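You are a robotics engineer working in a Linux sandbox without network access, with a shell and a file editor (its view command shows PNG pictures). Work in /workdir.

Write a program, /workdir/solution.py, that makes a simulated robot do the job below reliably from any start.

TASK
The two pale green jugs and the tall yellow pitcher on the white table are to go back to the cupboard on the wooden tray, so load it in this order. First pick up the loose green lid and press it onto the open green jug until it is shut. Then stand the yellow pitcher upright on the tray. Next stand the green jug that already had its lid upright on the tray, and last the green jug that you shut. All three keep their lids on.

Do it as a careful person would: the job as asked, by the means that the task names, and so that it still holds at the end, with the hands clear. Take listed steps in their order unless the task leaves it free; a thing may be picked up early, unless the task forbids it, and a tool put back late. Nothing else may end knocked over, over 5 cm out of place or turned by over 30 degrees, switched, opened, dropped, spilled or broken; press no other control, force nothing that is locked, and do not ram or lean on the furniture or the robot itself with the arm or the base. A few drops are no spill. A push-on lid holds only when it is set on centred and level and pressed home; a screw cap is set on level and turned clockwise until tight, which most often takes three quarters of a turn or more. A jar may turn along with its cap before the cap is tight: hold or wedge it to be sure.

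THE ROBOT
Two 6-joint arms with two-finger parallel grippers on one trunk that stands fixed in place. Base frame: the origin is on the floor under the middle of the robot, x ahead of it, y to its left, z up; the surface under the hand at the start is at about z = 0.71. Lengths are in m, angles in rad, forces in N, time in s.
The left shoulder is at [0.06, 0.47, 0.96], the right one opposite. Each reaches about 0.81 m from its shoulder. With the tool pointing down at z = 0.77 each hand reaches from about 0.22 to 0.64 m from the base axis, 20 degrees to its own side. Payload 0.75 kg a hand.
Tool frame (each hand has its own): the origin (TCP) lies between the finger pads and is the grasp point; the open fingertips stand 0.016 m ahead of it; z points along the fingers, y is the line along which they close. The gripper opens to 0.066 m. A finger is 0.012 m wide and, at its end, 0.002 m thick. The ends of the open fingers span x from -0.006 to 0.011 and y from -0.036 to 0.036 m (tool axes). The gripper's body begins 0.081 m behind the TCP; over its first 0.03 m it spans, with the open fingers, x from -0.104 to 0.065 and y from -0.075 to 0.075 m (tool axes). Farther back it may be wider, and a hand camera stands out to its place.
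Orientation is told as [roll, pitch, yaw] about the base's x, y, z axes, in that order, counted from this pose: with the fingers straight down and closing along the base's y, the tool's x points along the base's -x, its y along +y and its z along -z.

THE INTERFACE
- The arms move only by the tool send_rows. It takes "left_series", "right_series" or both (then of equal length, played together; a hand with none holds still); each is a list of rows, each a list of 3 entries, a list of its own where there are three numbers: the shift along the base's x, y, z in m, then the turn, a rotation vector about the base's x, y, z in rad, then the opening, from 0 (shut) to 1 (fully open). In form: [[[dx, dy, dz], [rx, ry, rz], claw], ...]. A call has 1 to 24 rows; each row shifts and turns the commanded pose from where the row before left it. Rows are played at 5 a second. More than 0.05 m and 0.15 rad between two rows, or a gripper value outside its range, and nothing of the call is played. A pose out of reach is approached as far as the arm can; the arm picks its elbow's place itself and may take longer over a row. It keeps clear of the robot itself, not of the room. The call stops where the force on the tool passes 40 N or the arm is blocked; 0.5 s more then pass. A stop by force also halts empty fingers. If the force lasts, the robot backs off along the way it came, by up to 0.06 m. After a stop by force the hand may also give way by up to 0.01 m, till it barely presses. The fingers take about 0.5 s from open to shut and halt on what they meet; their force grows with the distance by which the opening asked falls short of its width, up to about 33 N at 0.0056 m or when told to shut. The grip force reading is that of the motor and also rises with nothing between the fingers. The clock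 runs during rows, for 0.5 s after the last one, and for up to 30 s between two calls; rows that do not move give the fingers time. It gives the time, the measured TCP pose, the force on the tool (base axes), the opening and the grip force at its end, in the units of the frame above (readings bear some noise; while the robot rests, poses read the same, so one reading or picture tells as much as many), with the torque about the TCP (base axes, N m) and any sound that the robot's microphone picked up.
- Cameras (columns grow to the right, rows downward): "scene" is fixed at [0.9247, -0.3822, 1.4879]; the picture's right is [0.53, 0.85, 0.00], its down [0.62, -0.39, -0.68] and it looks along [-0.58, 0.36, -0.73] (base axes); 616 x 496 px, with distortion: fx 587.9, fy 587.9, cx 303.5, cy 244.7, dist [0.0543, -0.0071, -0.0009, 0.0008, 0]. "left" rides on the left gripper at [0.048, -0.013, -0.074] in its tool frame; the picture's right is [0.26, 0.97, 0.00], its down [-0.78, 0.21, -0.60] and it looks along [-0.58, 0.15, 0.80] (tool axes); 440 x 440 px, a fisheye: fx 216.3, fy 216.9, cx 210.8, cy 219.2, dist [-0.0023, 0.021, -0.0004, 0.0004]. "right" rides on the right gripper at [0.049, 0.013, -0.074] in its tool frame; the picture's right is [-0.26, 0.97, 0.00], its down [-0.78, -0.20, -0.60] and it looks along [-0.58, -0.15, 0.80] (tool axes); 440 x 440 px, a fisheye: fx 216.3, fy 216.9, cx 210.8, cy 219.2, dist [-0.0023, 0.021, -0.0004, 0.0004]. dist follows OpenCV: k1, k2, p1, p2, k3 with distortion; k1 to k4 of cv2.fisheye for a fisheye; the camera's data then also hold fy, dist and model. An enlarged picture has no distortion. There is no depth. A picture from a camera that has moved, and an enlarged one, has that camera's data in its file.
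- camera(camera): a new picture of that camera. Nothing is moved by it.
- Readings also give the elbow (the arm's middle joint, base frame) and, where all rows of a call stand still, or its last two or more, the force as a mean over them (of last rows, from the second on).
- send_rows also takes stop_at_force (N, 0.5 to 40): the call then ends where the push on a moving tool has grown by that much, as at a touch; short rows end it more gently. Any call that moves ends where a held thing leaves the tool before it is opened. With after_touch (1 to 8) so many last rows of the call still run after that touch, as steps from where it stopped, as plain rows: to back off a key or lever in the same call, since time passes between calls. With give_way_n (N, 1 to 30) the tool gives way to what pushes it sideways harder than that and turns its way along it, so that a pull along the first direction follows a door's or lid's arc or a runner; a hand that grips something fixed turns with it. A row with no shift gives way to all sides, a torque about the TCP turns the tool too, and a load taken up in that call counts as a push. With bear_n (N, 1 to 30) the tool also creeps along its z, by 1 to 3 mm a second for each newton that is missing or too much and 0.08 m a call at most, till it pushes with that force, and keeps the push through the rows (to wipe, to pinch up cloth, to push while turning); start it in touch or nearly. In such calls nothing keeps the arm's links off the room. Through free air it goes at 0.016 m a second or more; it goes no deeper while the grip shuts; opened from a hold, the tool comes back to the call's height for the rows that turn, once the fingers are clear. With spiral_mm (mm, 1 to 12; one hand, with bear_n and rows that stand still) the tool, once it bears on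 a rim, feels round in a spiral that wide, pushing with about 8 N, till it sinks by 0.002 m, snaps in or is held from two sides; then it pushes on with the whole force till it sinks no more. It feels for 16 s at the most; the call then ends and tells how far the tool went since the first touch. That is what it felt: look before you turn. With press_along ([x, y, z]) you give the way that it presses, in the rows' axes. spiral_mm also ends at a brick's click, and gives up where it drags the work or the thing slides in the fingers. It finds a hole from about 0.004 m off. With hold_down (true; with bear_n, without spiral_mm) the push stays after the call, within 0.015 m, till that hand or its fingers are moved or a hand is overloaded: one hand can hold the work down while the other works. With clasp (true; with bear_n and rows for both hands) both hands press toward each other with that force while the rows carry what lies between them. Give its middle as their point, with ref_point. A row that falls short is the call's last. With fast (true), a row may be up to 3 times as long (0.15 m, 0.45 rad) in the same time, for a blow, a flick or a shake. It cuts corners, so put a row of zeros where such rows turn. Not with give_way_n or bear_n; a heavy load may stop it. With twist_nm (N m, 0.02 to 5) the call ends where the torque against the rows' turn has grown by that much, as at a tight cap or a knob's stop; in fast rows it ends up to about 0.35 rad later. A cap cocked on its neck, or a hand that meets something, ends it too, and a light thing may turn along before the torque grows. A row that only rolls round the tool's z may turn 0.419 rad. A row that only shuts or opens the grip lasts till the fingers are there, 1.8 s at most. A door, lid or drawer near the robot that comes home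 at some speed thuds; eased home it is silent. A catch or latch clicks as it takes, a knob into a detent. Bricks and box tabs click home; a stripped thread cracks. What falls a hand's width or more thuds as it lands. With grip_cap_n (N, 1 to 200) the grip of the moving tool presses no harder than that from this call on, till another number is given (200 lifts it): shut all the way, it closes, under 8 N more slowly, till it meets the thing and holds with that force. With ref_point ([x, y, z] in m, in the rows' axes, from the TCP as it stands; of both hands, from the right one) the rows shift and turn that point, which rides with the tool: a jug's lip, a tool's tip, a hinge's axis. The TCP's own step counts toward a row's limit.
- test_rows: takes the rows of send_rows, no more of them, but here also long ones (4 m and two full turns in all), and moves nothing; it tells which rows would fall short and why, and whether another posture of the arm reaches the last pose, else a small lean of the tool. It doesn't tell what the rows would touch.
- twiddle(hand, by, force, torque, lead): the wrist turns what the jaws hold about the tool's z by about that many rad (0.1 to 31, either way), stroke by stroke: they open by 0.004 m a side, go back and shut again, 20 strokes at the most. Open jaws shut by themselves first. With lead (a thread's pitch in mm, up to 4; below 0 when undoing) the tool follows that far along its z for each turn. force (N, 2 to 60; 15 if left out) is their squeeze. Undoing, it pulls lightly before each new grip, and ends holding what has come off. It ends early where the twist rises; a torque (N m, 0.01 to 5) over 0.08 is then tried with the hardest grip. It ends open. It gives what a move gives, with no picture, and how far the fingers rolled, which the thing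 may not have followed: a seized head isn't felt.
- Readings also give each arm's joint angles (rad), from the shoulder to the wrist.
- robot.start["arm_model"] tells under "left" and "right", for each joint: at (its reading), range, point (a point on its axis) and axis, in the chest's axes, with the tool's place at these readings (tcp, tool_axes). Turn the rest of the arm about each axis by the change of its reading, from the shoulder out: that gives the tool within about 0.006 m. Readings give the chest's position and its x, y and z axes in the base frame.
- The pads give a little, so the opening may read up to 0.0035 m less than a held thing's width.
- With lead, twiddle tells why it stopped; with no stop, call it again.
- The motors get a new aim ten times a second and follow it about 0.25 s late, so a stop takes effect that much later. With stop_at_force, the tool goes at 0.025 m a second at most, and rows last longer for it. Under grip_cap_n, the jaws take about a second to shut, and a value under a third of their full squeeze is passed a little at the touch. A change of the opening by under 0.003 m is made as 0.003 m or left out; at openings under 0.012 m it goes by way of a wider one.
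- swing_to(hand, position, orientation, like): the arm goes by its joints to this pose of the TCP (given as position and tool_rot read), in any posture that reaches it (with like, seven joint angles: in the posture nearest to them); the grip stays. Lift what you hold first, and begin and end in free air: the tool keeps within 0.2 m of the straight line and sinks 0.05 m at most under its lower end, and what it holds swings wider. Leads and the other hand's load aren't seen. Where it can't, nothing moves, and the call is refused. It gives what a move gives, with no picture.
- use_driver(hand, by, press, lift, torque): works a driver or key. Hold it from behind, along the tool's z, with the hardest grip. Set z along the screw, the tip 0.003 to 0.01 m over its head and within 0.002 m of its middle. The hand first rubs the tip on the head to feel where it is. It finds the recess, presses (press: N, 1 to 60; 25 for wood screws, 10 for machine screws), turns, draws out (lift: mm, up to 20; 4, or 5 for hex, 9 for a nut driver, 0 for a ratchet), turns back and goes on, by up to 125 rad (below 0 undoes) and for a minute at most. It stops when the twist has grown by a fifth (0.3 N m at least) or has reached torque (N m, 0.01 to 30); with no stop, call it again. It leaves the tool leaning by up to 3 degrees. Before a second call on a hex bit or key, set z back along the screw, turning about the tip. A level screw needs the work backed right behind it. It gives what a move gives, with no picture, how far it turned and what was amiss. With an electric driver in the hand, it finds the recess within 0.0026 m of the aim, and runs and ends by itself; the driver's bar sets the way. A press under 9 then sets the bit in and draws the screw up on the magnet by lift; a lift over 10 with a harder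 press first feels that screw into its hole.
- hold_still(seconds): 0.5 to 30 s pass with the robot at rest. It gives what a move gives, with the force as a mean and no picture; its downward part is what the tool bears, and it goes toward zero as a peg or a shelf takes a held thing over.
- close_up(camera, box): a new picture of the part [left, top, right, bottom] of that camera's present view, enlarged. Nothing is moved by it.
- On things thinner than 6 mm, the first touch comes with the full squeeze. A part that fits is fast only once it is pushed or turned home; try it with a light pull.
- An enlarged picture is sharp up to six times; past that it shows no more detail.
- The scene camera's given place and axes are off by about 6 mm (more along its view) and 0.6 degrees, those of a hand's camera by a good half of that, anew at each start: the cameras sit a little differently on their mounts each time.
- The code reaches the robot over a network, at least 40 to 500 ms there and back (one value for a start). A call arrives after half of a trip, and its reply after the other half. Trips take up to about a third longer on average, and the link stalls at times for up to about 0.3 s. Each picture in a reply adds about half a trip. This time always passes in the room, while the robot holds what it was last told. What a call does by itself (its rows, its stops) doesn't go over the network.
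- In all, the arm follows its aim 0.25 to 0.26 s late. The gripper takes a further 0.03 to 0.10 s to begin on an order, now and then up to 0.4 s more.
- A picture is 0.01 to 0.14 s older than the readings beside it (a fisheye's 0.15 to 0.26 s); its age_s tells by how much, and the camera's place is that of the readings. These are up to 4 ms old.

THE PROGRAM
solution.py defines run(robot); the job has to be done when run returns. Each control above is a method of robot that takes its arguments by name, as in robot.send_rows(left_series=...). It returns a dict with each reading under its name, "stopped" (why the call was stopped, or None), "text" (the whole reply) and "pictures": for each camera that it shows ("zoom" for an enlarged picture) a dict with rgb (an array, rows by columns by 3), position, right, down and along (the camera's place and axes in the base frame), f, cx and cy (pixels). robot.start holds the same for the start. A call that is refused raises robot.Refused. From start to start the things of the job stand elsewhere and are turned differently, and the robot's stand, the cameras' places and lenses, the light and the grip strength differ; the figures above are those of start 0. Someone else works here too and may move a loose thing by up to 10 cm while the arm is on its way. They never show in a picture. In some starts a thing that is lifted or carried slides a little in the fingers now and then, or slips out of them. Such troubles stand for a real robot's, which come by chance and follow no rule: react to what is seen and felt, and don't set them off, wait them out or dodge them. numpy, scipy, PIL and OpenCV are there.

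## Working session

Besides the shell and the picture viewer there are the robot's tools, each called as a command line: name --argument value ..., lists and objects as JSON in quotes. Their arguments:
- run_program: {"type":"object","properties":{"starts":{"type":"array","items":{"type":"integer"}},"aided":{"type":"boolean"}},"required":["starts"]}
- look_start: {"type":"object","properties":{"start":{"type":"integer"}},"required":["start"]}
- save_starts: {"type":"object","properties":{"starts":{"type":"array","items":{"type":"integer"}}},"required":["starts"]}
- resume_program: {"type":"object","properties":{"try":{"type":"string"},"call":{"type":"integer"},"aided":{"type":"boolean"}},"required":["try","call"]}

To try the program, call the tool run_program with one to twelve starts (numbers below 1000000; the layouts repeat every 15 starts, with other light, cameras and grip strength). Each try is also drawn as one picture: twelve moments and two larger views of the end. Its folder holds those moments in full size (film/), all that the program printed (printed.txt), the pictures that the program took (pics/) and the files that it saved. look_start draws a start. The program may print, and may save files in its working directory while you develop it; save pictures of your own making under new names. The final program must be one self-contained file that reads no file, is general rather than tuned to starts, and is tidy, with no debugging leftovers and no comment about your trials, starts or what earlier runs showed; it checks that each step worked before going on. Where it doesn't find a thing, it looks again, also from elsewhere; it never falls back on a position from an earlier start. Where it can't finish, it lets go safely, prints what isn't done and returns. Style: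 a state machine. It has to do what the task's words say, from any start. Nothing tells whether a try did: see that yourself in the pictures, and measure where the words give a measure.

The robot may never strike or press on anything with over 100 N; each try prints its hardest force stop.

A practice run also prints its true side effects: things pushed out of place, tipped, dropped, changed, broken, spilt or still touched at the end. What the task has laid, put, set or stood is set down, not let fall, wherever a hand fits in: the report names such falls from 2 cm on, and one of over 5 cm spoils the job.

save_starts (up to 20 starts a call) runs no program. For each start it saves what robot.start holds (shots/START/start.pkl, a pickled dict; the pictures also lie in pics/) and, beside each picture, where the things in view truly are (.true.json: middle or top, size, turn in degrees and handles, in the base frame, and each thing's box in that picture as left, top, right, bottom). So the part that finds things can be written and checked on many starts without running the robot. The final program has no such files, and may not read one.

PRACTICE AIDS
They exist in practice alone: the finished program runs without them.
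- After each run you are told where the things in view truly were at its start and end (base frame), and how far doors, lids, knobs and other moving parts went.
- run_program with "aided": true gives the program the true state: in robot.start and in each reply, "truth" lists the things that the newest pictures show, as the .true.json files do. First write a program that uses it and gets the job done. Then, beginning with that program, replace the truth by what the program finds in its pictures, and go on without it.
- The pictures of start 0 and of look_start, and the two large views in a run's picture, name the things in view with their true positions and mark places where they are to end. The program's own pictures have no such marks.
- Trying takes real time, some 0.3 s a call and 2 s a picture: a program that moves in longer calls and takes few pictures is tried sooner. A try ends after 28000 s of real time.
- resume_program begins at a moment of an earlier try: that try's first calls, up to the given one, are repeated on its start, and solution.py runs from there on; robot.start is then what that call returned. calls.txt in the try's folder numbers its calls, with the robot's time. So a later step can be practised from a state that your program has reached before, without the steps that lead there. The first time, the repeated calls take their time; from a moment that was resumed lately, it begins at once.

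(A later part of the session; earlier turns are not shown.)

```bash
cd /workdir; ls dev; wc -l dev/p*.py; cat dev/p4_see.py
```

```text
an1.py
an2.py
an3.py
an4.py
an5.py
b.sh
bi.sh
cam.py
common.py
data.py
e1.py
e2.py
e3.py
e4.py
e5.py
e6.py
ed.py
fing.py
fing2.py
fr.py
geo.py
kin.py
lab.py
mk.sh
mont.py
mv.py
mv2.py
oj.py
oj2.py
p1_base.py
p1_old.py
p2_arm.py
p3_shapes.py
p4_see.py
p5_world.py
p6_plan.py
p7_job.py
probe1.py
probe2.py
probe3.py
probe4.py
probe5.py
probe6.py
probe7.py
rect.py
replay.py
rp.py
see0.py
shapes0.py
sm.py
t1.py
t2.py
t3.py
t_dbg.py
t_faults.py
t_inj.py
t_log.py
tr.py
ty.py
ty2.py
wd.py
  106 dev/p1_base.py
   79 dev/p1_old.py
  192 dev/p2_arm.py
   80 dev/p3_shapes.py
  252 dev/p4_see.py
  262 dev/p5_world.py
  295 dev/p6_plan.py
  420 dev/p7_job.py
   13 dev/probe1.py
   21 dev/probe2.py
   31 dev/probe3.py
   38 dev/probe4.py
   42 dev/probe5.py
   18 dev/probe6.py
   10 dev/probe7.py
 1859 total

# ---------------------------------------------------------------- reading pictures

CUES = {  # weights on log R, G, B; the step across an outline that counts as clear; how true the shape is (m)
    'wood': ((1.0, -1.0, 0.0), 0.15, 0.0006),
    'green': ((-1.0, 1.0, 0.0), 0.10, 0.0003),
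    'yellow': ((-0.5, 1.0, -0.5), 0.15, 0.0010),
    'tint': ((-0.58, 1.0, -0.42), 0.035, 0.0012),
    'rim': ((-0.2, 0.9, -0.2), 0.04, 0.0004),
    'shade': ((0.3, 0.4, 0.3), 0.12, 0.0008),
    'dark': ((-0.3, -0.4, -0.3), 0.35, 0.0006),
}


class View:
    """A picture with its camera; side names the hand that carries the camera, if any."""

    def __init__(self, picture, side=None):
        self.rgb = cv2.GaussianBlur(picture['rgb'].astype(np.float32), (0, 0), 0.6)
        u, _, vt = np.linalg.svd(np.array([picture[k] for k in ('right', 'down', 'along')], float).T)
        self.given = self.camera = Pose(picture['position'], u @ vt)
        self.side = side
        self.focal = np.array([picture['f'], picture.get('fy', picture['f'])])
        self.centre = np.array([picture['cx'], picture['cy']])
        self.fisheye = picture.get('model') == 'fisheye'
        self.dist = picture.get('dist')
        self.size = np.array(self.rgb.shape[1::-1])
        self.screens = []
        self.balls = np.zeros((0, 3)), np.zeros(0)

    def project(self, points):
        """Pixels of points; those out of sight land far outside the picture."""
        q = self.camera.inverse()(points)
        if self.fisheye:
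            radius = norm(q[..., :2]) + 1e-12
            angle = np.arctan2(radius, q[..., 2])
            bent = angle * np.polyval([*self.dist[::-1], 1], angle ** 2)
            xy = q[..., :2] * (np.where(angle < 1.05, bent, 10 * angle) / radius)[..., None]
        else:
            xy = q[..., :2] / np.maximum(q[..., 2:], 1e-4)
            if self.dist is not None:
                k1, k2, p1, p2, k3 = self.dist
                x, y = np.moveaxis(np.clip(xy, -1.5, 1.5), -1, 0)
                r2 = x * x + y * y
                gain = 1 + r2 * (k1 + r2 * (k2 + r2 * k3))
                xy = np.stack([x * gain + 2 * p1 * x * y + p2 * (r2 + 2 * x * x),
                               y * gain + 2 * p2 * x * y + p1 * (r2 + 2 * y * y)], -1)
        return xy * self.focal + self.centre

    def shows(self, pixels, margin=4):
        return np.all((pixels >= margin) & (pixels <= self.size - 1 - margin), axis=-1)

    def behind_robot(self, points):
        """Which points the robot's own fingers (screens) or links (balls) hide."""
        rays = unit(points - self.camera.p)
        centres, radii = self.balls[0] - self.camera.p, self.balls[1]
        along = rays @ centres.T
        hidden = ((along > 0) & (along < norm(points - self.camera.p)[:, None])
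                  & (norm(centres) ** 2 - along ** 2 < radii ** 2)).any(1)
        for vertices in self.screens:
            hidden |= (rays @ silhouette(vertices, self.camera.p)[1].T).min(1) > -0.03
        return hidden

    def colours(self, pixels):
        flat = np.clip(pixels, -5, 2000).astype(np.float32).reshape(len(pixels), -1, 2)
        out = cv2.remap(self.rgb, flat, None, cv2.INTER_LINEAR, borderMode=cv2.BORDER_REPLICATE)
        return out.reshape(pixels.shape[:-1] + (3,))


def logs(colours):
    return np.log(colours + 8.0)


def cue_value(log_colours, cue):
    return log_colours @ (np.array(CUES[cue][0], np.float32) / CUES[cue][1])


def edge_score(cue, inner, middle, outer):
    """How much three log colours across a line look like the outline of that cue (0 to 1)."""
    if cue == 'rim':  # a bright line against a dark ground, the end of a faint tint against a light one
        rises = cue_value(middle - inner, cue), cue_value(middle - outer, cue)
        tinge = cue_value(middle - outer, 'tint') * (cue_value(inner, 'green') < 2)
        step = np.maximum(0.7 * np.minimum(*rises) + 0.3 * np.maximum(*rises), 1.6 * tinge)
    else:
        step = cue_value(inner - outer, cue)
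    return 1 - 1 / (1 + (step if cue == 'shade' else np.maximum(step, 0)) ** 2)


def silhouette(vertices, eye):
    """Indices of a convex part's outline as seen from eye, and the inward normals of its sight cone."""
    rays = unit(vertices - eye)
    axis = unit(rays.mean(0))
    side = unit(np.cross(axis, [0.3, 0.9, 0.1]))
    flat = np.c_[rays @ side, rays @ np.cross(axis, side)] / np.maximum(rays @ axis, 0.02)[:, None]
    ring = cv2.convexHull((flat * 1000).astype(np.float32), returnPoints=False)[:, 0]
    walls = unit(np.cross(rays[ring], rays[np.roll(ring, -1)]))
    return ring, walls * np.sign(np.sum(walls @ axis))


class Outline:
    """Sample points (in the thing's frame) on the visible outline of one part, and how many more are hidden."""

    def __init__(self, name, part, points, inward, hidden):
        self.name, self.part, self.points, self.inward, self.hidden = name, part, points, inward, hidden


def outlines(view, scene, wanted, gap=1.0):
    """The outlines of the wanted things in a scene, which maps names to (parts, pose).

    Points within gap pixels of something that hides them are left out."""
    eye = view.camera.p
    cones = []
    for name, (parts, pose) in scene.items():
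        for part in parts:
            vertices = pose(part.vertices)
            cones.append((name, part, vertices, *silhouette(vertices, eye)))
    found = []
    for index, (name, part, vertices, ring, walls) in enumerate(cones):
        if name not in wanted:
            continue
        a, b = vertices[ring], vertices[np.roll(ring, -1)]
        along = np.r_[0, np.cumsum(norm(unit(a - eye) - unit(b - eye)) * view.focal[0])]
        spacing = np.clip(4.0, along[-1] / 160, along[-1] / 12)
        at = np.arange(spacing / 2, along[-1], spacing)
        edge = np.searchsorted(along, at) - 1
        points = a[edge] + (b[edge] - a[edge]) * ((at - along[edge]) / np.diff(along)[edge])[:, None]
        local = scene[name][1].inverse()(points)
        rays = unit(points - eye)
        own = np.ones(len(points), bool)
        free = view.shows(view.project(points))
        if part.cue == 'dark':
            own &= local[:, 2] > -0.032  # only the blades have straight edges
        else:
            free &= ~view.behind_robot(points)
        if part.cue == 'rim':
            own &= local[:, 0] > -0.038  # the spout breaks the circle
        for other_index, (other_name, other, other_vertices, _, other_walls) in enumerate(cones):
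            if other_index == index or part.cue == 'dark':
                continue
            yields = other_name == name and other.pointer and other_index > index  # an edge that two pieces share counts once
            depth = ((rays * view.focal[0] - 2 * yields * walls[edge]) @ other_walls.T).min(1)
            blends = other.cue == part.cue or part.cue == 'tint'
            if other_name == name:
                own &= ~(blends & (depth > (-1 if other.pointer else -gap)))
            elif other.cue != 'dark':
                nearer = norm(other_vertices.mean(0) - eye) < norm(points - eye)
                free &= ~((blends | nearer & (other.cue not in ('wood', 'rim'))) & (depth > -gap))
        keep = own & free
        if own.any():
            found.append(Outline(name, part, local[keep], walls[edge[keep]], np.sum(own & ~free)))
    return found


def edge_profiles(view, outline, pose, reach):
    """Edge scores and colours on short lines that cross the outline from inside to outside."""
    cue = outline.part.cue
    points = pose(outline.points)
    pixels = view.project(points)
    tangent = unit(view.project(points + 1e-5 * unit(np.cross(outline.inward, points - view.camera.p))) - pixels)
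    normal = tangent[:, ::-1] * [1, -1]
    normal *= -np.sign(np.sum(normal * (view.project(points + 1e-5 * outline.inward) - pixels), 1))[:, None]
    gap = max(2, int(round(0.002 * view.focal[0] / np.median(norm(points - view.camera.p))))) if cue == 'rim' else 2
    steps = np.arange(-reach - gap - 1, reach + gap + 2)
    colours = view.colours(pixels[:, None, None] + steps[:, None, None] * normal[:, None, None]
                           + np.array([-1.6, 0, 1.6])[:, None] * tangent[:, None, None]).mean(2)
    value = logs(colours)
    value = value[:, :-2] / 4 + value[:, 1:-1] / 2 + value[:, 2:] / 4
    score = edge_score(cue, value[:, :-2 * gap], value[:, gap:-gap], value[:, 2 * gap:])
    return pixels, normal, score, colours[:, gap + 1:-gap - 1]


def match_edges(view, outline, pose, reach):
    """For each outline point: the picture's nearest clear edge, its normal, and its score."""
    pixels, normal, score, colours = edge_profiles(view, outline, pose, reach + 4)
    steps = np.arange(-reach - 4, reach + 5)
    rows = np.arange(len(pixels))
    best = 4 + np.argmax((score * np.exp(-0.5 * (steps / (1.5 * reach)) ** 2))[:, 4:-4], 1)
    near = rows[:, None], best[:, None] + np.arange(-4, 5)
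    if outline.part.cue in ('rim', 'shade'):
        mass = score[near] ** 2 + 1e-9
        offset = mass @ np.arange(-4, 5) / mass.sum(1)
    else:
        inner, outer = colours[near][:, :2].mean(1), colours[near][:, -2:].mean(1)
        mix = np.einsum('nkc,nc->nk', colours[near] - outer[:, None], inner - outer)
        offset = np.clip(mix[:, 1:-1] / (norm(inner - outer)[:, None] ** 2 + 1), -0.1, 1.1).sum(1) - 3.5
    return pixels + normal * (steps[best] + offset)[:, None], normal, score[rows, best]


def edge_misses(view, outline, pose, match):
    """The points, their misses in pixels, the misses' slopes by a shift of each point, and the expected miss."""
    target, normal, _ = match
    points = pose(outline.points)
    pixels = view.project(points + 1e-5 * np.eye(4, 3, -1)[:, None])
    slope = np.sum((pixels[1:] - pixels[0]) * normal, 2).T / 1e-5
    return points, np.sum((pixels[0] - target) * normal, 1), slope, np.hypot(0.5, norm(slope) * CUES[outline.part.cue][2])


def overhead(view, z, cell):
    """The picture laid out on the level plane at height z: ground points, colours, and where it is valid."""
    ground = np.stack(np.broadcast_arrays(np.arange(0.1, 1.0, cell)[:, None], np.arange(-0.7, 0.7, cell), z), -1)
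    pixels = view.project(ground)
    return ground, view.colours(pixels), view.shows(pixels, 1)


def disc_candidates(view, shape, foot, allowed, count=3):
    """The likeliest places (x, y) of a thing's round top."""
    cell = 0.0025
    (radius, height), cue = DISCS[shape], SHAPES[shape][0].cue
    ground, colours, valid = overhead(view, foot + height, cell)
    value = np.where(valid[..., None], logs(cv2.GaussianBlur(colours, (0, 0), 0.7)), np.nan)
    total = np.zeros(valid.shape, np.float32)
    for a in np.linspace(0, 2 * np.pi, 36, endpoint=False):
        shifts = [np.rint(-r / cell * np.array([np.cos(a), np.sin(a)])).astype(int) for r in radius + np.array([-0.006, 0, 0.006])]
        total += np.nan_to_num(edge_score(cue, *(np.roll(value, s, (0, 1)) for s in shifts)))
    total = cv2.GaussianBlur(total, (0, 0), 0.8) * allowed(ground)
    places = []
    for _ in range(count):
        best = np.unravel_index(np.argmax(total), total.shape)
        if total[best] > 7:
            places.append(ground[best][:2])
        total[norm(ground - ground[best]) < 0.02] = 0
    return places


def tray_candidate(view):
    """The place and turn at which the tray's rectangle covers the most wood."""
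    cell = 0.01
    ground, colours, valid = overhead(view, TABLE_Z + 0.03, cell)
    wood = np.where((cue_value(logs(colours), 'wood') > 1.3) & (colours[..., 1] > colours[..., 2]), 1, -0.3) * valid
    offsets = np.stack(np.meshgrid(*[np.arange(-25, 26) * cell] * 2, indexing='ij'), -1)
    options = []
    for yaw in np.radians(np.arange(-90, 90, 4)):
        inside = np.all(np.abs(offsets @ rot_z(yaw)[:2, :2]) < [0.203, 0.143], -1)
        cover = cv2.filter2D(wood.astype(np.float32), -1, inside / inside.sum(), borderType=cv2.BORDER_CONSTANT)
        options.append((cover.max(), *ground[np.unravel_index(np.argmax(cover), cover.shape)][:2], yaw))
    cover, *place = max(options)
    return place if cover > 0.25 else None


def turn_scores(view, scene, name, yaws):
    """For each yaw, the length of the handle's or rib's outline that lies on edges, less the length that does not."""
    parts, pose = scene[name]
    others = {n: entry for n, entry in scene.items() if n != name and norm(entry[1].p - pose.p) < 0.35}
    per_metre = view.focal[0] / norm(pose.p + [0, 0, 0.1] - view.camera.p)
    reach = int(np.clip(0.002 * per_metre, 1, 4))
    scores = np.zeros(len(yaws))
    for i, yaw in enumerate(yaws):
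        turned = Pose(pose.p, rot_z(yaw))
        for outline in outlines(view, {**others, name: (parts, turned)}, [name], 3 + 0.004 * per_metre):
            if outline.part.pointer and len(outline.points):
                scores[i] += np.sum(edge_profiles(view, outline, turned, reach)[2].max(1) - 0.35) * 4 / per_metre
    return scores
```

```bash
cd /workdir; cat dev/p5_world.py
```

```text
# ---------------------------------------------------------------- keeping track of the things

NAMES = {'pitcher': 'pitcher', 'tray': 'tray', 'lid': 'lid', 'lidded jug': 'shut jug', 'open jug': 'open jug'}
VESSELS = ['pitcher', 'lidded jug', 'open jug']  # in the order of loading
BLOCKS = ['scene', 'left', 'right', 'left lens', 'right lens', *NAMES]
SURE = 0.55  # share of an outline that has to lie on clear edges
STRAY = 0.1  # how far a thing that is missed may have been moved


def block(name):
    return slice(6 * BLOCKS.index(name), 6 * BLOCKS.index(name) + 6)


def standing(shift, spin):
    """Standard deviations for a thing that stands upright on a known surface."""
    return np.array([shift, shift, 2e-4, 1e-3, 1e-3, spin])


class Thing:
    """A thing's shape and rough pose: in the base frame, or in the tool frame of the hand that carries it."""

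    def __init__(self, shape, anchor, carrier=None):
        self.shape, self.anchor, self.carrier = shape, anchor, carrier
        self.confirmed = self.turn_known = True
        self.turn_votes = 0
        self.stray = 0.0

    def miss(self, stray=STRAY):
        """Notes that the thing is not where it was, but probably within stray of there."""
        self.confirmed, self.stray = False, max(self.stray, stray)


class World:
    """A Kalman filter over the things' poses, the joints' offsets and the cameras' mounting errors."""

    def __init__(self, link, arms):
        self.link, self.arms = link, arms
        self.shapes = dict(NAMES)
        self.things = {}
        self.focus = None  # the thing whose turn is checked anew in every picture
        self.state = np.zeros(6 * len(BLOCKS))
        self.cov = np.diag(np.r_[[0.008] * 3, [0.011] * 3, [0.035] * 12, ([0.004] * 3 + [0.006] * 3) * 2,
                                 np.ones(6 * len(NAMES))] ** 2)
        self.mounts = {s: arm.read_pose.inverse() @ View(link.robot.start['pictures'][s]).given for s, arm in arms.items()}
        self.last_joints = {s: arm.joints for s, arm in arms.items()}

    def put(self, name, pose, sigma, carrier=None):
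        known = self.things[name].turn_known if name in self.things else True
        self.things[name] = Thing(self.shapes[name], pose, carrier)
        self.things[name].turn_known = known
        at = block(name)
        self.state[at] = self.cov[at] = self.cov[:, at] = 0
        self.cov[at, at] = np.diag(sigma ** 2)

    def stand(self, name, sigma):
        """Takes a thing to stand upright on the surface under it."""
        pose = self.pose(name)
        self.put(name, Pose.upright(*pose.p[:2], self.floor(*pose.p[:2]), pose.yaw), sigma)

    def unclear(self):
        """The things whose place or turn is in doubt."""
        return [n for n in self.shapes if not (n in self.things and self.things[n].confirmed and self.things[n].turn_known)]

    def shut_jug(self):
        """From now on the loose lid is a part of the jug that was open."""
        del self.shapes['lid'], self.things['lid']
        self.shapes['open jug'] = self.things['open jug'].shape = 'shut jug'
        self.loosen('open jug', standing(0.003, 0.05))

    def loosen(self, name, sigma):
        self.cov[block(name), block(name)] += np.diag(np.square(sigma))

    def tool(self, side, state=None, view=None):
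        """The true pose of a tool; a picture from its camera tells its reading at that moment."""
        arm = self.arms[side]
        offsets = (self.state if state is None else state)[..., block(side)]
        read = view.given @ self.mounts[side].inverse() if view and view.side == side else arm.read_pose
        q = np.delete(arm.reading('joint angles'), 2)
        return forward(side, q + offsets) @ forward(side, q).inverse() @ read

    def camera(self, view, state):
        if view.side is None:
            return view.given.nudged(state[..., block('scene')])
        return self.tool(view.side, state, view) @ self.mounts[view.side].nudged(state[..., block(f'{view.side} lens')])

    def pose(self, name, state=None, view=None):
        state = self.state if state is None else state
        if name == 'fingers':
            return self.tool(view.side, state, view)
        thing, error = self.things[name], state[..., block(name)]
        if thing.carrier:
            return self.tool(thing.carrier, state, view) @ Pose().nudged(error) @ thing.anchor
        return thing.anchor.nudged(error)

    def grip(self, name):
        """The pose of a carried thing in the tool frame."""
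        return Pose().nudged(self.state[block(name)]) @ self.things[name].anchor

    def floor(self, x, y):
        """The height of the surface at a place: the tray's floor or the table."""
        inside = 'tray' in self.things and np.all(np.abs(self.pose('tray').inverse()(np.array([x, y, 0]))[:2]) < [0.2, 0.14])
        return TABLE_Z + TRAY_FLOOR * inside

    def stage(self, view, state):
        """Sets the view's camera and what hides things from it, and returns the scene for this state."""
        view.camera = self.camera(view, state)
        scene = {}
        for name, thing in self.things.items():
            parts = [part for part in SHAPES[thing.shape] if thing.turn_known or not part.pointer]
            scene[name] = parts, self.pose(name, state, view)
        balls = [arm_balls(s, arm.joints, arm.opening) for s, arm in self.arms.items() if s != view.side]
        view.balls = np.vstack([b[0] for b in balls]), np.concatenate([b[1] for b in balls])
        if view.side:
            tool, opening = self.tool(view.side, state, view), self.arms[view.side].opening
            view.screens = [tool(part.vertices) for part in fingers(opening, True)]
            if opening > FULL_OPENING - 0.001:
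                scene['fingers'] = fingers(opening), tool
        return scene

    def fit(self, view, names):
        """The state and covariance after matching the outlines of these things, and the support for each."""
        state, prior = self.state, np.linalg.inv(self.cov)
        information = prior
        for share in (1, 0.75, 0.5, 0.3, 0.15, 0.05):
            scene = self.stage(view, state)
            probes = state + 1e-6 * np.eye(len(state))
            by_camera = self.camera(view, probes).offset_from(view.camera).T / 1e-6
            by_thing = {n: self.pose(n, probes, view).offset_from(scene[n][1]).T / 1e-6 for n in names if n in scene}

            def terms(outline, pose, match):
                points, miss, slope, sigma = edge_misses(view, outline, pose, match)
                rows = np.c_[slope, np.cross(points - pose.p, slope)] @ by_thing[outline.name] \
                    - np.c_[slope, np.cross(points - view.camera.p, slope)] @ by_camera
                return rows, miss, sigma

            matches, found = [], outlines(view, scene, names)
            for outline in (o for o in found if len(o.points)):
                pose = scene[outline.name][1]
                rows = terms(outline, pose, match_edges(view, outline, pose, 1))[0]
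                doubt = np.sqrt(np.median(np.sum(rows @ self.cov * rows, 1)))
                reach = int(3 + share * min(3 * doubt, 30))
                matches.append((outline, reach, match_edges(view, outline, pose, reach)))
            for narrowing in (1, 0.5, 0.25):
                view.camera = self.camera(view, state)
                poses = {n: self.pose(n, state, view) for n in by_thing}
                information, gradient, hits = prior.copy(), prior @ (state - self.state), {}
                for outline, reach, match in matches:
                    rows, miss, sigma = terms(outline, poses[outline.name], match)
                    weight = (match[2] / (1 + (miss / (narrowing * reach + sigma)) ** 2) / sigma) ** 2
                    weight *= min(1, 25 / len(miss))
                    # A whole outline may look a little too large or shifted; such errors do not average out.
                    common = np.c_[0.7 * sigma, 0.25 * match[1]]
                    spread = np.diag(1 / (weight + 1e-9)) + common @ common.T
                    weighted = np.linalg.solve(spread, rows).T
                    information += weighted @ rows
                    gradient += weighted @ miss
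                    hits[outline] = np.sum(np.minimum(match[2] / 0.6, 1) * (np.abs(miss) < 0.5 + 2 * sigma))
                state = state - np.linalg.solve(information, gradient)
        return state, np.linalg.inv(information), {o.name: support(o.name, found, hits) for o in hits}

    def adopt(self, state, cov):
        self.state, self.cov = state, (cov + cov.T) / 2
        for side, arm in self.arms.items():
            arm.offsets = state[block(side)]

    def absorb(self, view):
        """Learns from a picture. Returns the things that it confirms, where they were or near there."""
        for side, arm in self.arms.items():
            self.loosen(side, np.full(6, 0.0003 + 0.003 * np.sqrt(min(1, norm(arm.joints - self.last_joints[side])))))
            self.last_joints[side] = arm.joints
        self.loosen('scene', np.full(6, 3e-4))
        for name, thing in self.things.items():
            self.loosen(name, np.array([0.001] * 3 + [0.01] * 3) if thing.carrier else standing(3e-4, 0.005) * [1, 1, 0, 0, 0, 1])
        names = [*self.things, 'fingers']
        state, cov, votes = self.fit(view, names)
        missed = [n for n, (share, size) in votes.items() if share < SURE]
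        if missed:
            state, cov, _ = self.fit(view, [n for n in names if n not in missed])
        self.adopt(state, cov)
        seen = {n for n, (share, size) in votes.items() if share >= SURE and size >= 0.3}
        for name in self.shapes:
            thing, (share, size) = self.things.get(name), votes.get(name, (1, 0))
            if name not in seen and (not thing or thing.stray or share < SURE and size >= 0.25):
                if self.trace_slide(view, name) if thing and thing.carrier else self.search(view, name):
                    seen.add(name)
                elif thing and not thing.carrier and share < (0.15 if view.side else 0.4) and size >= 0.5:
                    thing.miss()
            if name in seen:
                thing = self.things[name]
                thing.confirmed, thing.stray = True, 0.0
                if not thing.carrier and (name == self.focus or not thing.turn_known):
                    self.find_turn(view, name)
        return seen

    def trace_slide(self, view, name):
        """Looks for a carried thing that has slid in the fingers."""
        cov = self.cov.copy()
        self.loosen(name, [0.012] * 3 + [0.15] * 3)
        state, wider_cov, votes = self.fit(view, [name])
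        found = votes.get(name, (0, 0))[0] >= SURE + 0.1
        self.adopt(*((state, wider_cov) if found else (self.state, cov)))
        return found

    def search(self, view, name):
        """Looks for a thing all over the picture, or near its last place if it has one."""
        shape, before = self.shapes[name], self.things.get(name)
        last = self.pose(name) if before else None
        others = [self.pose(n).p for n, t in self.things.items() if n not in (name, 'tray') and not t.carrier]

        def allowed(ground):
            free = np.all([norm((ground - p)[..., :2]) > 0.085 for p in others], 0)
            return free & (norm((ground - last.p)[..., :2]) < 0.06 + max(before.stray, STRAY)) if before else free

        self.stage(view, self.state)
        if name == 'tray':
            places = [place for place in [tray_candidate(view)] if place]
        else:
            places = [(*xy, last.yaw if before else 0) for xy in disc_candidates(view, shape, TABLE_Z + 0.004, allowed)]
        saved, options = (self.state.copy(), self.cov.copy()), []
        for x, y, yaw in places:
            z = TABLE_Z if name == 'tray' else self.floor(x, y)
            self.put(name, Pose.upright(x, y, z, yaw), standing(0.012, 0.06))
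            self.things[name].turn_known = name == 'tray'
            state, cov, votes = self.fit(view, [name])
            share, size = votes.get(name, (0, 0))
            if share >= (0.8 if SHAPES[shape][0].cue == 'green' else 0.6) and size >= 0.4:
                options.append((share + 0.2 * size, self.things[name], state, cov))
        self.state, self.cov = saved
        self.things.pop(name, None)
        if options:
            _, self.things[name], state, cov = max(options, key=lambda option: option[0])
            self.adopt(state, cov)
        elif before:
            self.things[name] = before
        return bool(options)

    def find_turn(self, view, name):
        """Gathers votes for the direction of a handle or rib and settles on one that stands out."""
        thing = self.things[name]
        period = np.pi if name == 'lid' else 2 * np.pi
        yaws = np.linspace(0, period, 36 if name == 'lid' else 90, endpoint=False)
        scene = self.stage(view, self.state)
        pose = scene[name][1]
        scene[name] = SHAPES[thing.shape], pose
        if name == 'lid' and view.focal[0] / norm(pose.p - view.camera.p) < 900:
            return
        thing.turn_votes = (0 if thing.turn_known else thing.turn_votes) + turn_scores(view, scene, name, yaws)
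        best = np.argmax(thing.turn_votes)
        rival = thing.turn_votes[np.abs(wrap(yaws - yaws[best], period)) > 0.5].max()
        if thing.turn_votes[best] > max(rival, 0) + (0.015 if name == 'lid' else 0.03):
            thing.anchor = Pose(thing.anchor.p, rot_z(wrap(yaws[best] - pose.yaw, period)) @ thing.anchor.R)
            thing.turn_known = True
            self.loosen(name, standing(0, 0.06))
            self.adopt(*self.fit(view, [name])[:2])


def support(name, found, hits):
    """The share of a thing's visible outline that lies on clear edges, and the share of it that is in view."""
    hit, shown, hidden = np.sum([np.array([hits.get(o, 0), len(o.points), o.hidden])
                                 * (0.3 if o.part.cue in ('tint', 'shade') else 1) for o in found if o.name == name], 0)
    return hit / shown, shown / (shown + hidden)
```

```bash
cd /workdir; cat dev/p7_job.py
```

```text
# ---------------------------------------------------------------- the job

STEPS = {'lid': 'press the loose lid onto the open jug', 'pitcher': 'stand the pitcher on the tray',
         'lidded jug': 'stand the jug that had its lid on the tray', 'open jug': 'stand the jug that was open on the tray'}
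TOPS = {'tray': 0.03, 'lid': 0.035, 'open jug': 0.15, 'shut jug': 0.15, 'pitcher': 0.2}
SWEEP = np.array([(0.45, -0.3, 0.9), (0.45, 0.25, 0.9), (0.6, -0.25, 0.9), (0.6, 0.25, 0.9), (0.45, 0, 0.9), (0.3, -0.2, 0.9)])
PATIENCE, SETBACK_COST, RESERVE = 300, 20, 120  # in states run; the reserve is for letting go and leaving


class State(Enum):
    START = 'start'
    SURVEY = 'survey'
    CHOOSE = 'choose'
    STUDY = 'study'
    REACH = 'reach'
    TAKE = 'take'
    LIFT = 'lift'
    BRING = 'bring'
    INSERT = 'insert'
    PRESS = 'press'
    CARRY = 'carry'
    LOWER = 'lower'
    RELEASE = 'release'
    RECOVER = 'recover'
    PUT_BACK = 'put_back'
    LEAVE = 'leave'
    DONE = 'done'


class Job:
    """The state machine. Each state's method does one step, checks it, and returns the next state."""

    def __init__(self, robot):
        self.link = Link(robot)
        self.arms = {side: Arm(self.link, side) for side in MIRROR}
        self.world = World(self.link, self.arms)
        self.plan = Planner(self.world)
        self.scene = View(robot.start['pictures']['scene'])
        self.arm = self.name = self.grasp = self.origin = self.goal = self.free_lag = self.slots = None
        self.set_down = set()
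        self.fumbles = 0  # tries to get rid of the held thing
        self.checked = False

    def run(self):
        state, patience = State.START, PATIENCE
        while state is not State.DONE and patience > -RESERVE:
            if patience < 0 and state in (State.SURVEY, State.CHOOSE, State.REACH, State.BRING, State.CARRY):
                state = State.PUT_BACK if self.held else State.LEAVE
            patience -= 1
            try:
                state = getattr(self, state.value)()
            except Setback as setback:
                print(f'{state.value}: {setback}')
                patience -= SETBACK_COST
                state = state if state is State.START else State.RECOVER
        for name in self.open_steps():
            print('Not done:', STEPS[name])

    # ---- looking

    def look(self, camera):
        picture = self.link.call('camera', camera=camera)['pictures'][camera]
        return self.world.absorb(View(picture, camera if camera in MIRROR else None))

    def zoom(self, point, width):
        """Looks at a part of the scene camera's view that is about width metres across."""
        pixels = width * self.scene.focal[0] / norm(point - self.scene.camera.p)
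        size = self.scene.size * np.clip(pixels / self.scene.size[1], 0.17, 1)
        corner = np.clip(self.scene.project(point) - size / 2, 0, self.scene.size - size)
        box = [int(v) for v in (*corner, *(corner + size))]
        return self.world.absorb(View(self.link.call('close_up', camera='scene', box=box)['pictures']['zoom']))

    def top(self, name):
        return self.world.pose(name)(TOPS[self.world.things[name].shape] * UP)

    def observe(self, name, width=0.3):
        """Looks over the table, closely at one thing, and with the working hand; tells whether that thing was seen."""
        seen = self.look('scene')
        seen |= self.zoom(self.top(name), width + 2 * self.world.things[name].stray) | self.look(self.arm.side)
        return name in seen and self.world.things[name].confirmed

    def undisturbed(self, name, tolerance, width=0.3):
        """Observes a thing; tells whether it stands within tolerance of where it did, and the others within twice that."""
        before = {n: self.world.pose(n) for n in self.world.things if n != self.held}
        if not self.observe(name, width):
            raise Setback(f'the {name} is not where it was')
        changes = {n: self.world.pose(n).offset_from(pose) * [1, 1, 1, 0, 0, 0.08] for n, pose in before.items()}
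        return all(np.abs(change).max() < tolerance * (1 if n == name else 2) for n, change in changes.items())

    def on_tray(self, name):
        if name not in self.set_down or not self.world.things[name].confirmed:
            return False
        return np.all(np.abs(self.world.pose('tray').inverse()(self.world.pose(name).p)[:2]) < [0.155, 0.1])

    def open_steps(self):
        return [name for name in STEPS if name in self.world.shapes and (name == 'lid' or not self.on_tray(name))]

    def open_slots(self):
        self.slots = self.slots or self.plan.slots()
        return {name: slot for name, slot in self.slots.items() if name == self.name or not self.on_tray(name)}

    # ---- moving

    @property
    def tool(self):
        return self.world.tool(self.arm.side)

    @property
    def held(self):
        return next((name for name, thing in self.world.things.items() if thing.carrier), None)

    @property
    def gripping(self):
        return 0.002 < self.arm.opening < 0.016

    def check_hold(self):
        if not self.gripping:
            raise Setback(f'the {self.name} is not in the fingers')

    def travel(self, goal):
        """Takes the working arm, with what it holds, around all obstacles to the joint angles goal."""
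        if not within_limits(goal):
            raise Setback('a pose is out of reach')
        load = self.world.grip(self.held)(skin(self.world.things[self.held].shape)) if self.held else None
        path = self.plan.route(self.arm.side, self.arm.joints, goal, self.arm.opening, load)
        step = 0.07 if self.held else 0.12
        if path[0, 4] * path[1, 4] < 0:  # rows do not take the wrist through straight
            self.arm.follow(path[0], step)
            self.arm.swing(path[1])
            path = path[2:]
        self.arm.follow(path, step)

    def park(self):
        if self.arm:
            self.arm.grip(FULL_OPENING)
            self.travel(PARKED)
            self.arm = None

    def use(self, side):
        """Makes one arm the working one; the other is parked first."""
        if self.arm is not self.arms[side]:
            self.park()
            self.arm = self.arms[side]
        self.arm.grip(FULL_OPENING)

    def view_from_above(self, point, side, variety=0.0):
        goal = self.plan.viewpoint(side, point, variety)
        if goal is not None:
            self.use(side)
            self.travel(goal)
            self.look(side)

    def joints_for(self, tools):
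        q = inverse(self.arm.side, tools, self.arm.bend)
        if not within_limits(q).all():
            raise Setback('a pose is out of reach')
        return q

    def glide(self, tool, tolerance=None):
        """Moves the tool along a straight line."""
        path = self.joints_for(self.tool.line_to(tool, 6)[1:])
        self.arm.follow(path, 0.035)
        if tolerance:
            self.arm.settle(path[-1], tolerance)

    def back_off(self):
        """Opens the fingers and draws the hand straight back: off the thing, and on as far as reach and room allow."""
        side, distances = self.arm.side, np.linspace(0, APPROACH, 6)
        self.arm.grip(max(GRIP_OPENING, self.arm.opening + 0.01))
        path = inverse(side, backed_off(self.tool, distances), self.arm.bend)
        gaps = self.plan.gaps(side, np.nan_to_num(path), self.plan.obstacles(side), GRIP_OPENING)
        fit = within_limits(path) & ((gaps > np.minimum(gaps[0], 0) - 0.01).all(1) | (distances < 0.04))
        path = path[1:][np.cumprod(fit[1:]) > 0]
        if len(path):
            self.arm.follow(path, 0.035)

    def place_for(self, pose):
        """The tool pose that puts the held thing at pose."""
        return pose @ self.world.grip(self.name).inverse()

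    def lid_at(self, height, aside=(0, 0)):
        """The tool pose that holds the lid at a height over the open jug's foot."""
        return self.place_for(Pose(self.world.pose('open jug').p + [*aside, height], self.goal.R))

    def descend(self, touch, depth, most_strain):
        """Lowers the tool in small steps to where its load may touch and on by depth, until it no longer follows.

        Returns how far below the touch it got."""
        first_lag = free_lag = self.arm.lag
        for _ in range(50):
            height = self.tool.p[2] - touch.p[2]
            if height > 0.003:
                free_lag = self.arm.lag
            if height + depth < 0.001 or self.arm.strain(free_lag) > most_strain or self.arm.strain(first_lag) > 0.035:
                break
            self.arm.settle(self.joints_for(touch.shifted(max(height - 0.003, -depth) * UP)), 0.0005, 1)
        return touch.p[2] - self.tool.p[2]

    def choose_grasp(self):
        return self.plan.lid_grasp() if self.name == 'lid' else self.plan.vessel_grasp(self.name, self.open_slots())

    # ---- states

    def start(self):
        """Raises both arms and turns them out of the scene camera's view."""
        for arm in self.arms.values():
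            arm.follow([np.r_[arm.joints[0], PARKED[1:]], PARKED], 0.14)
            arm.swing(PARKED)
        return State.SURVEY

    def survey(self):
        """Finds every thing and its turn: with the scene camera, then from above with the hands' cameras."""
        self.park()
        things = self.world.things
        for thing in things.values():
            thing.confirmed = False
        self.look('scene')
        for name in list(things):
            self.zoom(self.top(name), 0.55 if name == 'tray' else 0.3)
        for attempt in range(14):
            if not self.world.unclear():
                return State.CHOOSE
            name = self.world.unclear()[0]
            near = name in things and things[name].stray < 0.3
            point = self.top(name) if near else SWEEP[attempt % len(SWEEP)]
            self.zoom(point, 0.3 + things[name].stray if near else 0.45)
            if name in self.world.unclear():
                self.view_from_above(point, 'left' if point[1] > 0.2 * (-1) ** attempt else 'right', 0.1 * attempt)
            if name in things and not things[name].confirmed:
                things[name].miss(things[name].stray + 0.05)
        raise Setback(f'could not make out the {" and the ".join(self.world.unclear())}')

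    def choose(self):
        """Takes the first step that is not done. With none left, everything is looked over once more."""
        self.grasp = None
        if self.world.unclear():
            return State.SURVEY
        if self.open_steps():
            self.name = self.world.focus = self.open_steps()[0]
            self.checked = False
            return State.STUDY
        if self.checked:
            return State.LEAVE
        self.checked = True
        return State.SURVEY

    def study(self):
        """Looks at the thing from above with the hand that is to take it."""
        side = self.choose_grasp().side
        for name in ['open jug', 'lid'] if self.name == 'lid' else [self.name]:
            self.view_from_above(self.top(name), side)
        return State.REACH

    def reach(self):
        """Brings the hand in front of the thing, checking on the way and there that nothing was moved."""
        if self.world.unclear():
            return State.SURVEY
        grasp = self.grasp = self.choose_grasp()
        self.use(grasp.side)
        for q in self.plan.stations(grasp):
            self.travel(q)
            if not self.undisturbed(self.name, 0.015) or self.world.unclear():
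                return State.REACH
        return State.TAKE

    def take(self):
        """Moves in, with a last look half way, and shuts the fingers."""
        hold = self.world.pose(self.name) @ self.grasp.hold
        self.arm.grip(GRIP_OPENING)
        self.glide(backed_off(hold, APPROACH))
        self.glide(backed_off(hold, 0.04), 0.002)
        if not self.undisturbed(self.name, 0.012) or self.name in self.world.unclear():
            raise Setback('something was moved')
        hold = self.world.pose(self.name) @ self.grasp.hold
        self.glide(backed_off(hold, 0.02))
        self.glide(hold, 0.002)
        self.free_lag = self.arm.lag
        self.arm.grip(0)
        self.check_hold()
        self.origin, self.fumbles, self.link.sounds = hold @ self.grasp.grip, 0, ''
        self.world.put(self.name, self.grasp.grip, np.array([0.004, 0.002, 0.004, 0.05, 0.08, 0.05]), self.arm.side)
        self.set_down.discard(self.name)
        return State.LIFT

    def lift(self):
        """Raises the thing a little and checks that it came along."""
        self.glide(self.tool.shifted((0.06 if self.name == 'lid' else 0.035) * UP))
        self.check_hold()
        if not self.observe(self.name):
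            raise Setback(f'the {self.name} did not come up with the hand')
        return State.BRING if self.name == 'lid' else State.CARRY

    def bring(self):
        """Holds the lid beside the jug's mouth, where the hand's camera sees both."""
        side, grip = self.arm.side, self.world.grip('lid')
        yaw, bend, worth = self.plan.lid_turn(side, grip)
        if not np.isfinite(worth):
            raise Setback('the open jug is out of reach')
        self.goal = Pose(self.world.pose('open jug').p, rot_z(yaw))
        over = self.lid_at(0.22)
        q = inverse(side, over.shifted(0.07 * np.outer([1, -1], over.R[:, 1])), bend)
        room = self.plan.gap(side, np.nan_to_num(q), self.plan.obstacles(side), 0.01, grip(skin('lid')))
        self.travel(q[np.argmax(np.minimum(room, 0.04) * 20 + comfort(q[:, None]))])
        self.check_hold()
        return State.INSERT if self.undisturbed('open jug', 0.015) else State.BRING

    def insert(self):
        """Centres the lid over the mouth and lowers it in. If it lands on the rim, it is raised and tried again."""
        self.glide(self.lid_at(0.21))
        for aside in 0.0015 * np.array([(0, 0), (0, 0), (1, 0), (-1, 0), (0, 1), (0, -1)]):
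            for _ in range(3):
                self.glide(self.lid_at(JUG_RIM + 0.012, aside), 0.001)
                if not self.undisturbed('open jug', 0.015, 0.2):
                    self.glide(self.tool.shifted(0.035 * UP))
                    return State.BRING
                if norm((self.tool.p - self.lid_at(0, aside).p)[:2]) < 0.0012:
                    break
            self.check_hold()
            self.free_lag = self.arm.lag
            if self.descend(self.lid_at(JUG_RIM, aside), JUG_RIM - LID_SEAT, 0.012) > 0.014:
                return State.PRESS
            self.arm.relax(self.free_lag)
        raise Setback('the lid does not go into the jug')

    def press(self):
        """Pushes the lid down harder and harder until it snaps home, easing off between tries."""
        for most in (24, 30, 36):
            for _ in range(most // 2):
                if 'snap' not in self.link.sounds:
                    self.arm.bear_down(2)
            self.arm.relax(self.free_lag)
            seated = abs(self.tool.p[2] - self.lid_at(LID_SEAT).p[2]) < 0.005
            if 'snap' in self.link.sounds or most == 36 and seated:
                self.plan.ribs['open jug'] = self.world.pose('lid').yaw - self.world.pose('open jug').yaw
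                self.world.shut_jug()
                self.name = 'open jug'
                return State.RELEASE
            self.glide(self.lid_at(LID_SEAT + 0.003))
        raise Setback('the lid does not go home')

    def carry(self):
        """Carries the vessel, low and upright, to a free place over the tray."""
        name, start = self.name, self.world.pose(self.name)
        poses, _ = self.plan.carriage(name, self.arm.side, self.arm.bend, self.world.grip(name),
                                      Pose(start.p, rot_z(start.yaw)), self.open_slots())
        if poses is None:
            raise Setback(f'no way to carry the {name} to the tray')
        self.goal = poses[-1]
        self.glide(self.place_for(poses[1]), 0.004)
        self.arm.follow(self.joints_for(self.place_for(poses[2:-2])), 0.05)
        self.check_hold()
        return State.LOWER

    def lower(self):
        """Checks that the place is still free, and sets the thing down until the surface takes its weight."""
        for height in (0.035, 0.02):
            self.observe(self.name)
            if not self.fumbles and not self.plan.is_free(self.name, self.arm.side, self.goal):
                return State.CARRY
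            self.glide(self.place_for(self.goal.shifted(height * UP)))
        self.check_hold()
        depth = self.descend(self.place_for(self.goal), 0.02, 0.006)
        self.arm.relax(self.free_lag)
        if depth < -0.012 and not self.fumbles:
            raise Setback(f'the {self.name} has met something above the tray')
        self.set_down.add(self.name)
        return State.RELEASE

    def release(self):
        """Lets go, backs away, and checks that the thing stands where it was left."""
        if self.held:
            self.world.stand(self.name, standing(0.004, 0.05))
        self.back_off()
        if not self.observe(self.name):
            raise Setback(f'the {self.name} does not stand where it was left')
        return State.CHOOSE

    def recover(self):
        """Gets the hand clear after a setback. What it still holds is put back; what it has lost is sought anew."""
        if self.grasp:
            self.plan.failed_grasps.add(self.grasp)
        if self.held and self.gripping:
            return State.PRESS if self.held == 'lid' and 'snap' in self.link.sounds else State.PUT_BACK
        if self.held:
            self.world.stand(self.name, standing(0.01, 0.1))
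            self.world.things[self.name].miss()
            self.world.things[self.name].turn_known = False
        if self.arm and self.arm.claw < 1:
            self.back_off()
            self.observe(self.name)
        return State.SURVEY

    def put_back(self):
        """Takes the held thing back to where it was picked up or, failing that, straight down."""
        self.fumbles += 1
        pose = self.world.pose(self.name)
        if self.fumbles > 3:
            return State.RELEASE
        if self.fumbles == 3:
            self.goal = Pose.upright(*pose.p[:2], self.world.floor(*pose.p[:2]), pose.yaw)
            return State.LOWER
        self.goal = self.origin
        if norm((pose.p - self.goal.p)[:2]) > 0.02:
            height = max(pose.p[2] + 0.05, TABLE_Z + 0.08) if self.name == 'lid' else TABLE_Z + 0.08
            self.glide(self.tool.shifted((height - pose.p[2]) * UP))
            over = self.place_for(self.goal.shifted((TABLE_Z + 0.08 - self.goal.p[2]) * UP))
            if self.name == 'lid':
                self.travel(inverse(self.arm.side, over, self.grasp.bend))
            else:
                self.glide(over)
        return State.LOWER

    def leave(self):
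        self.park()
        return State.DONE


def run(robot):
    Job(robot).run()
```

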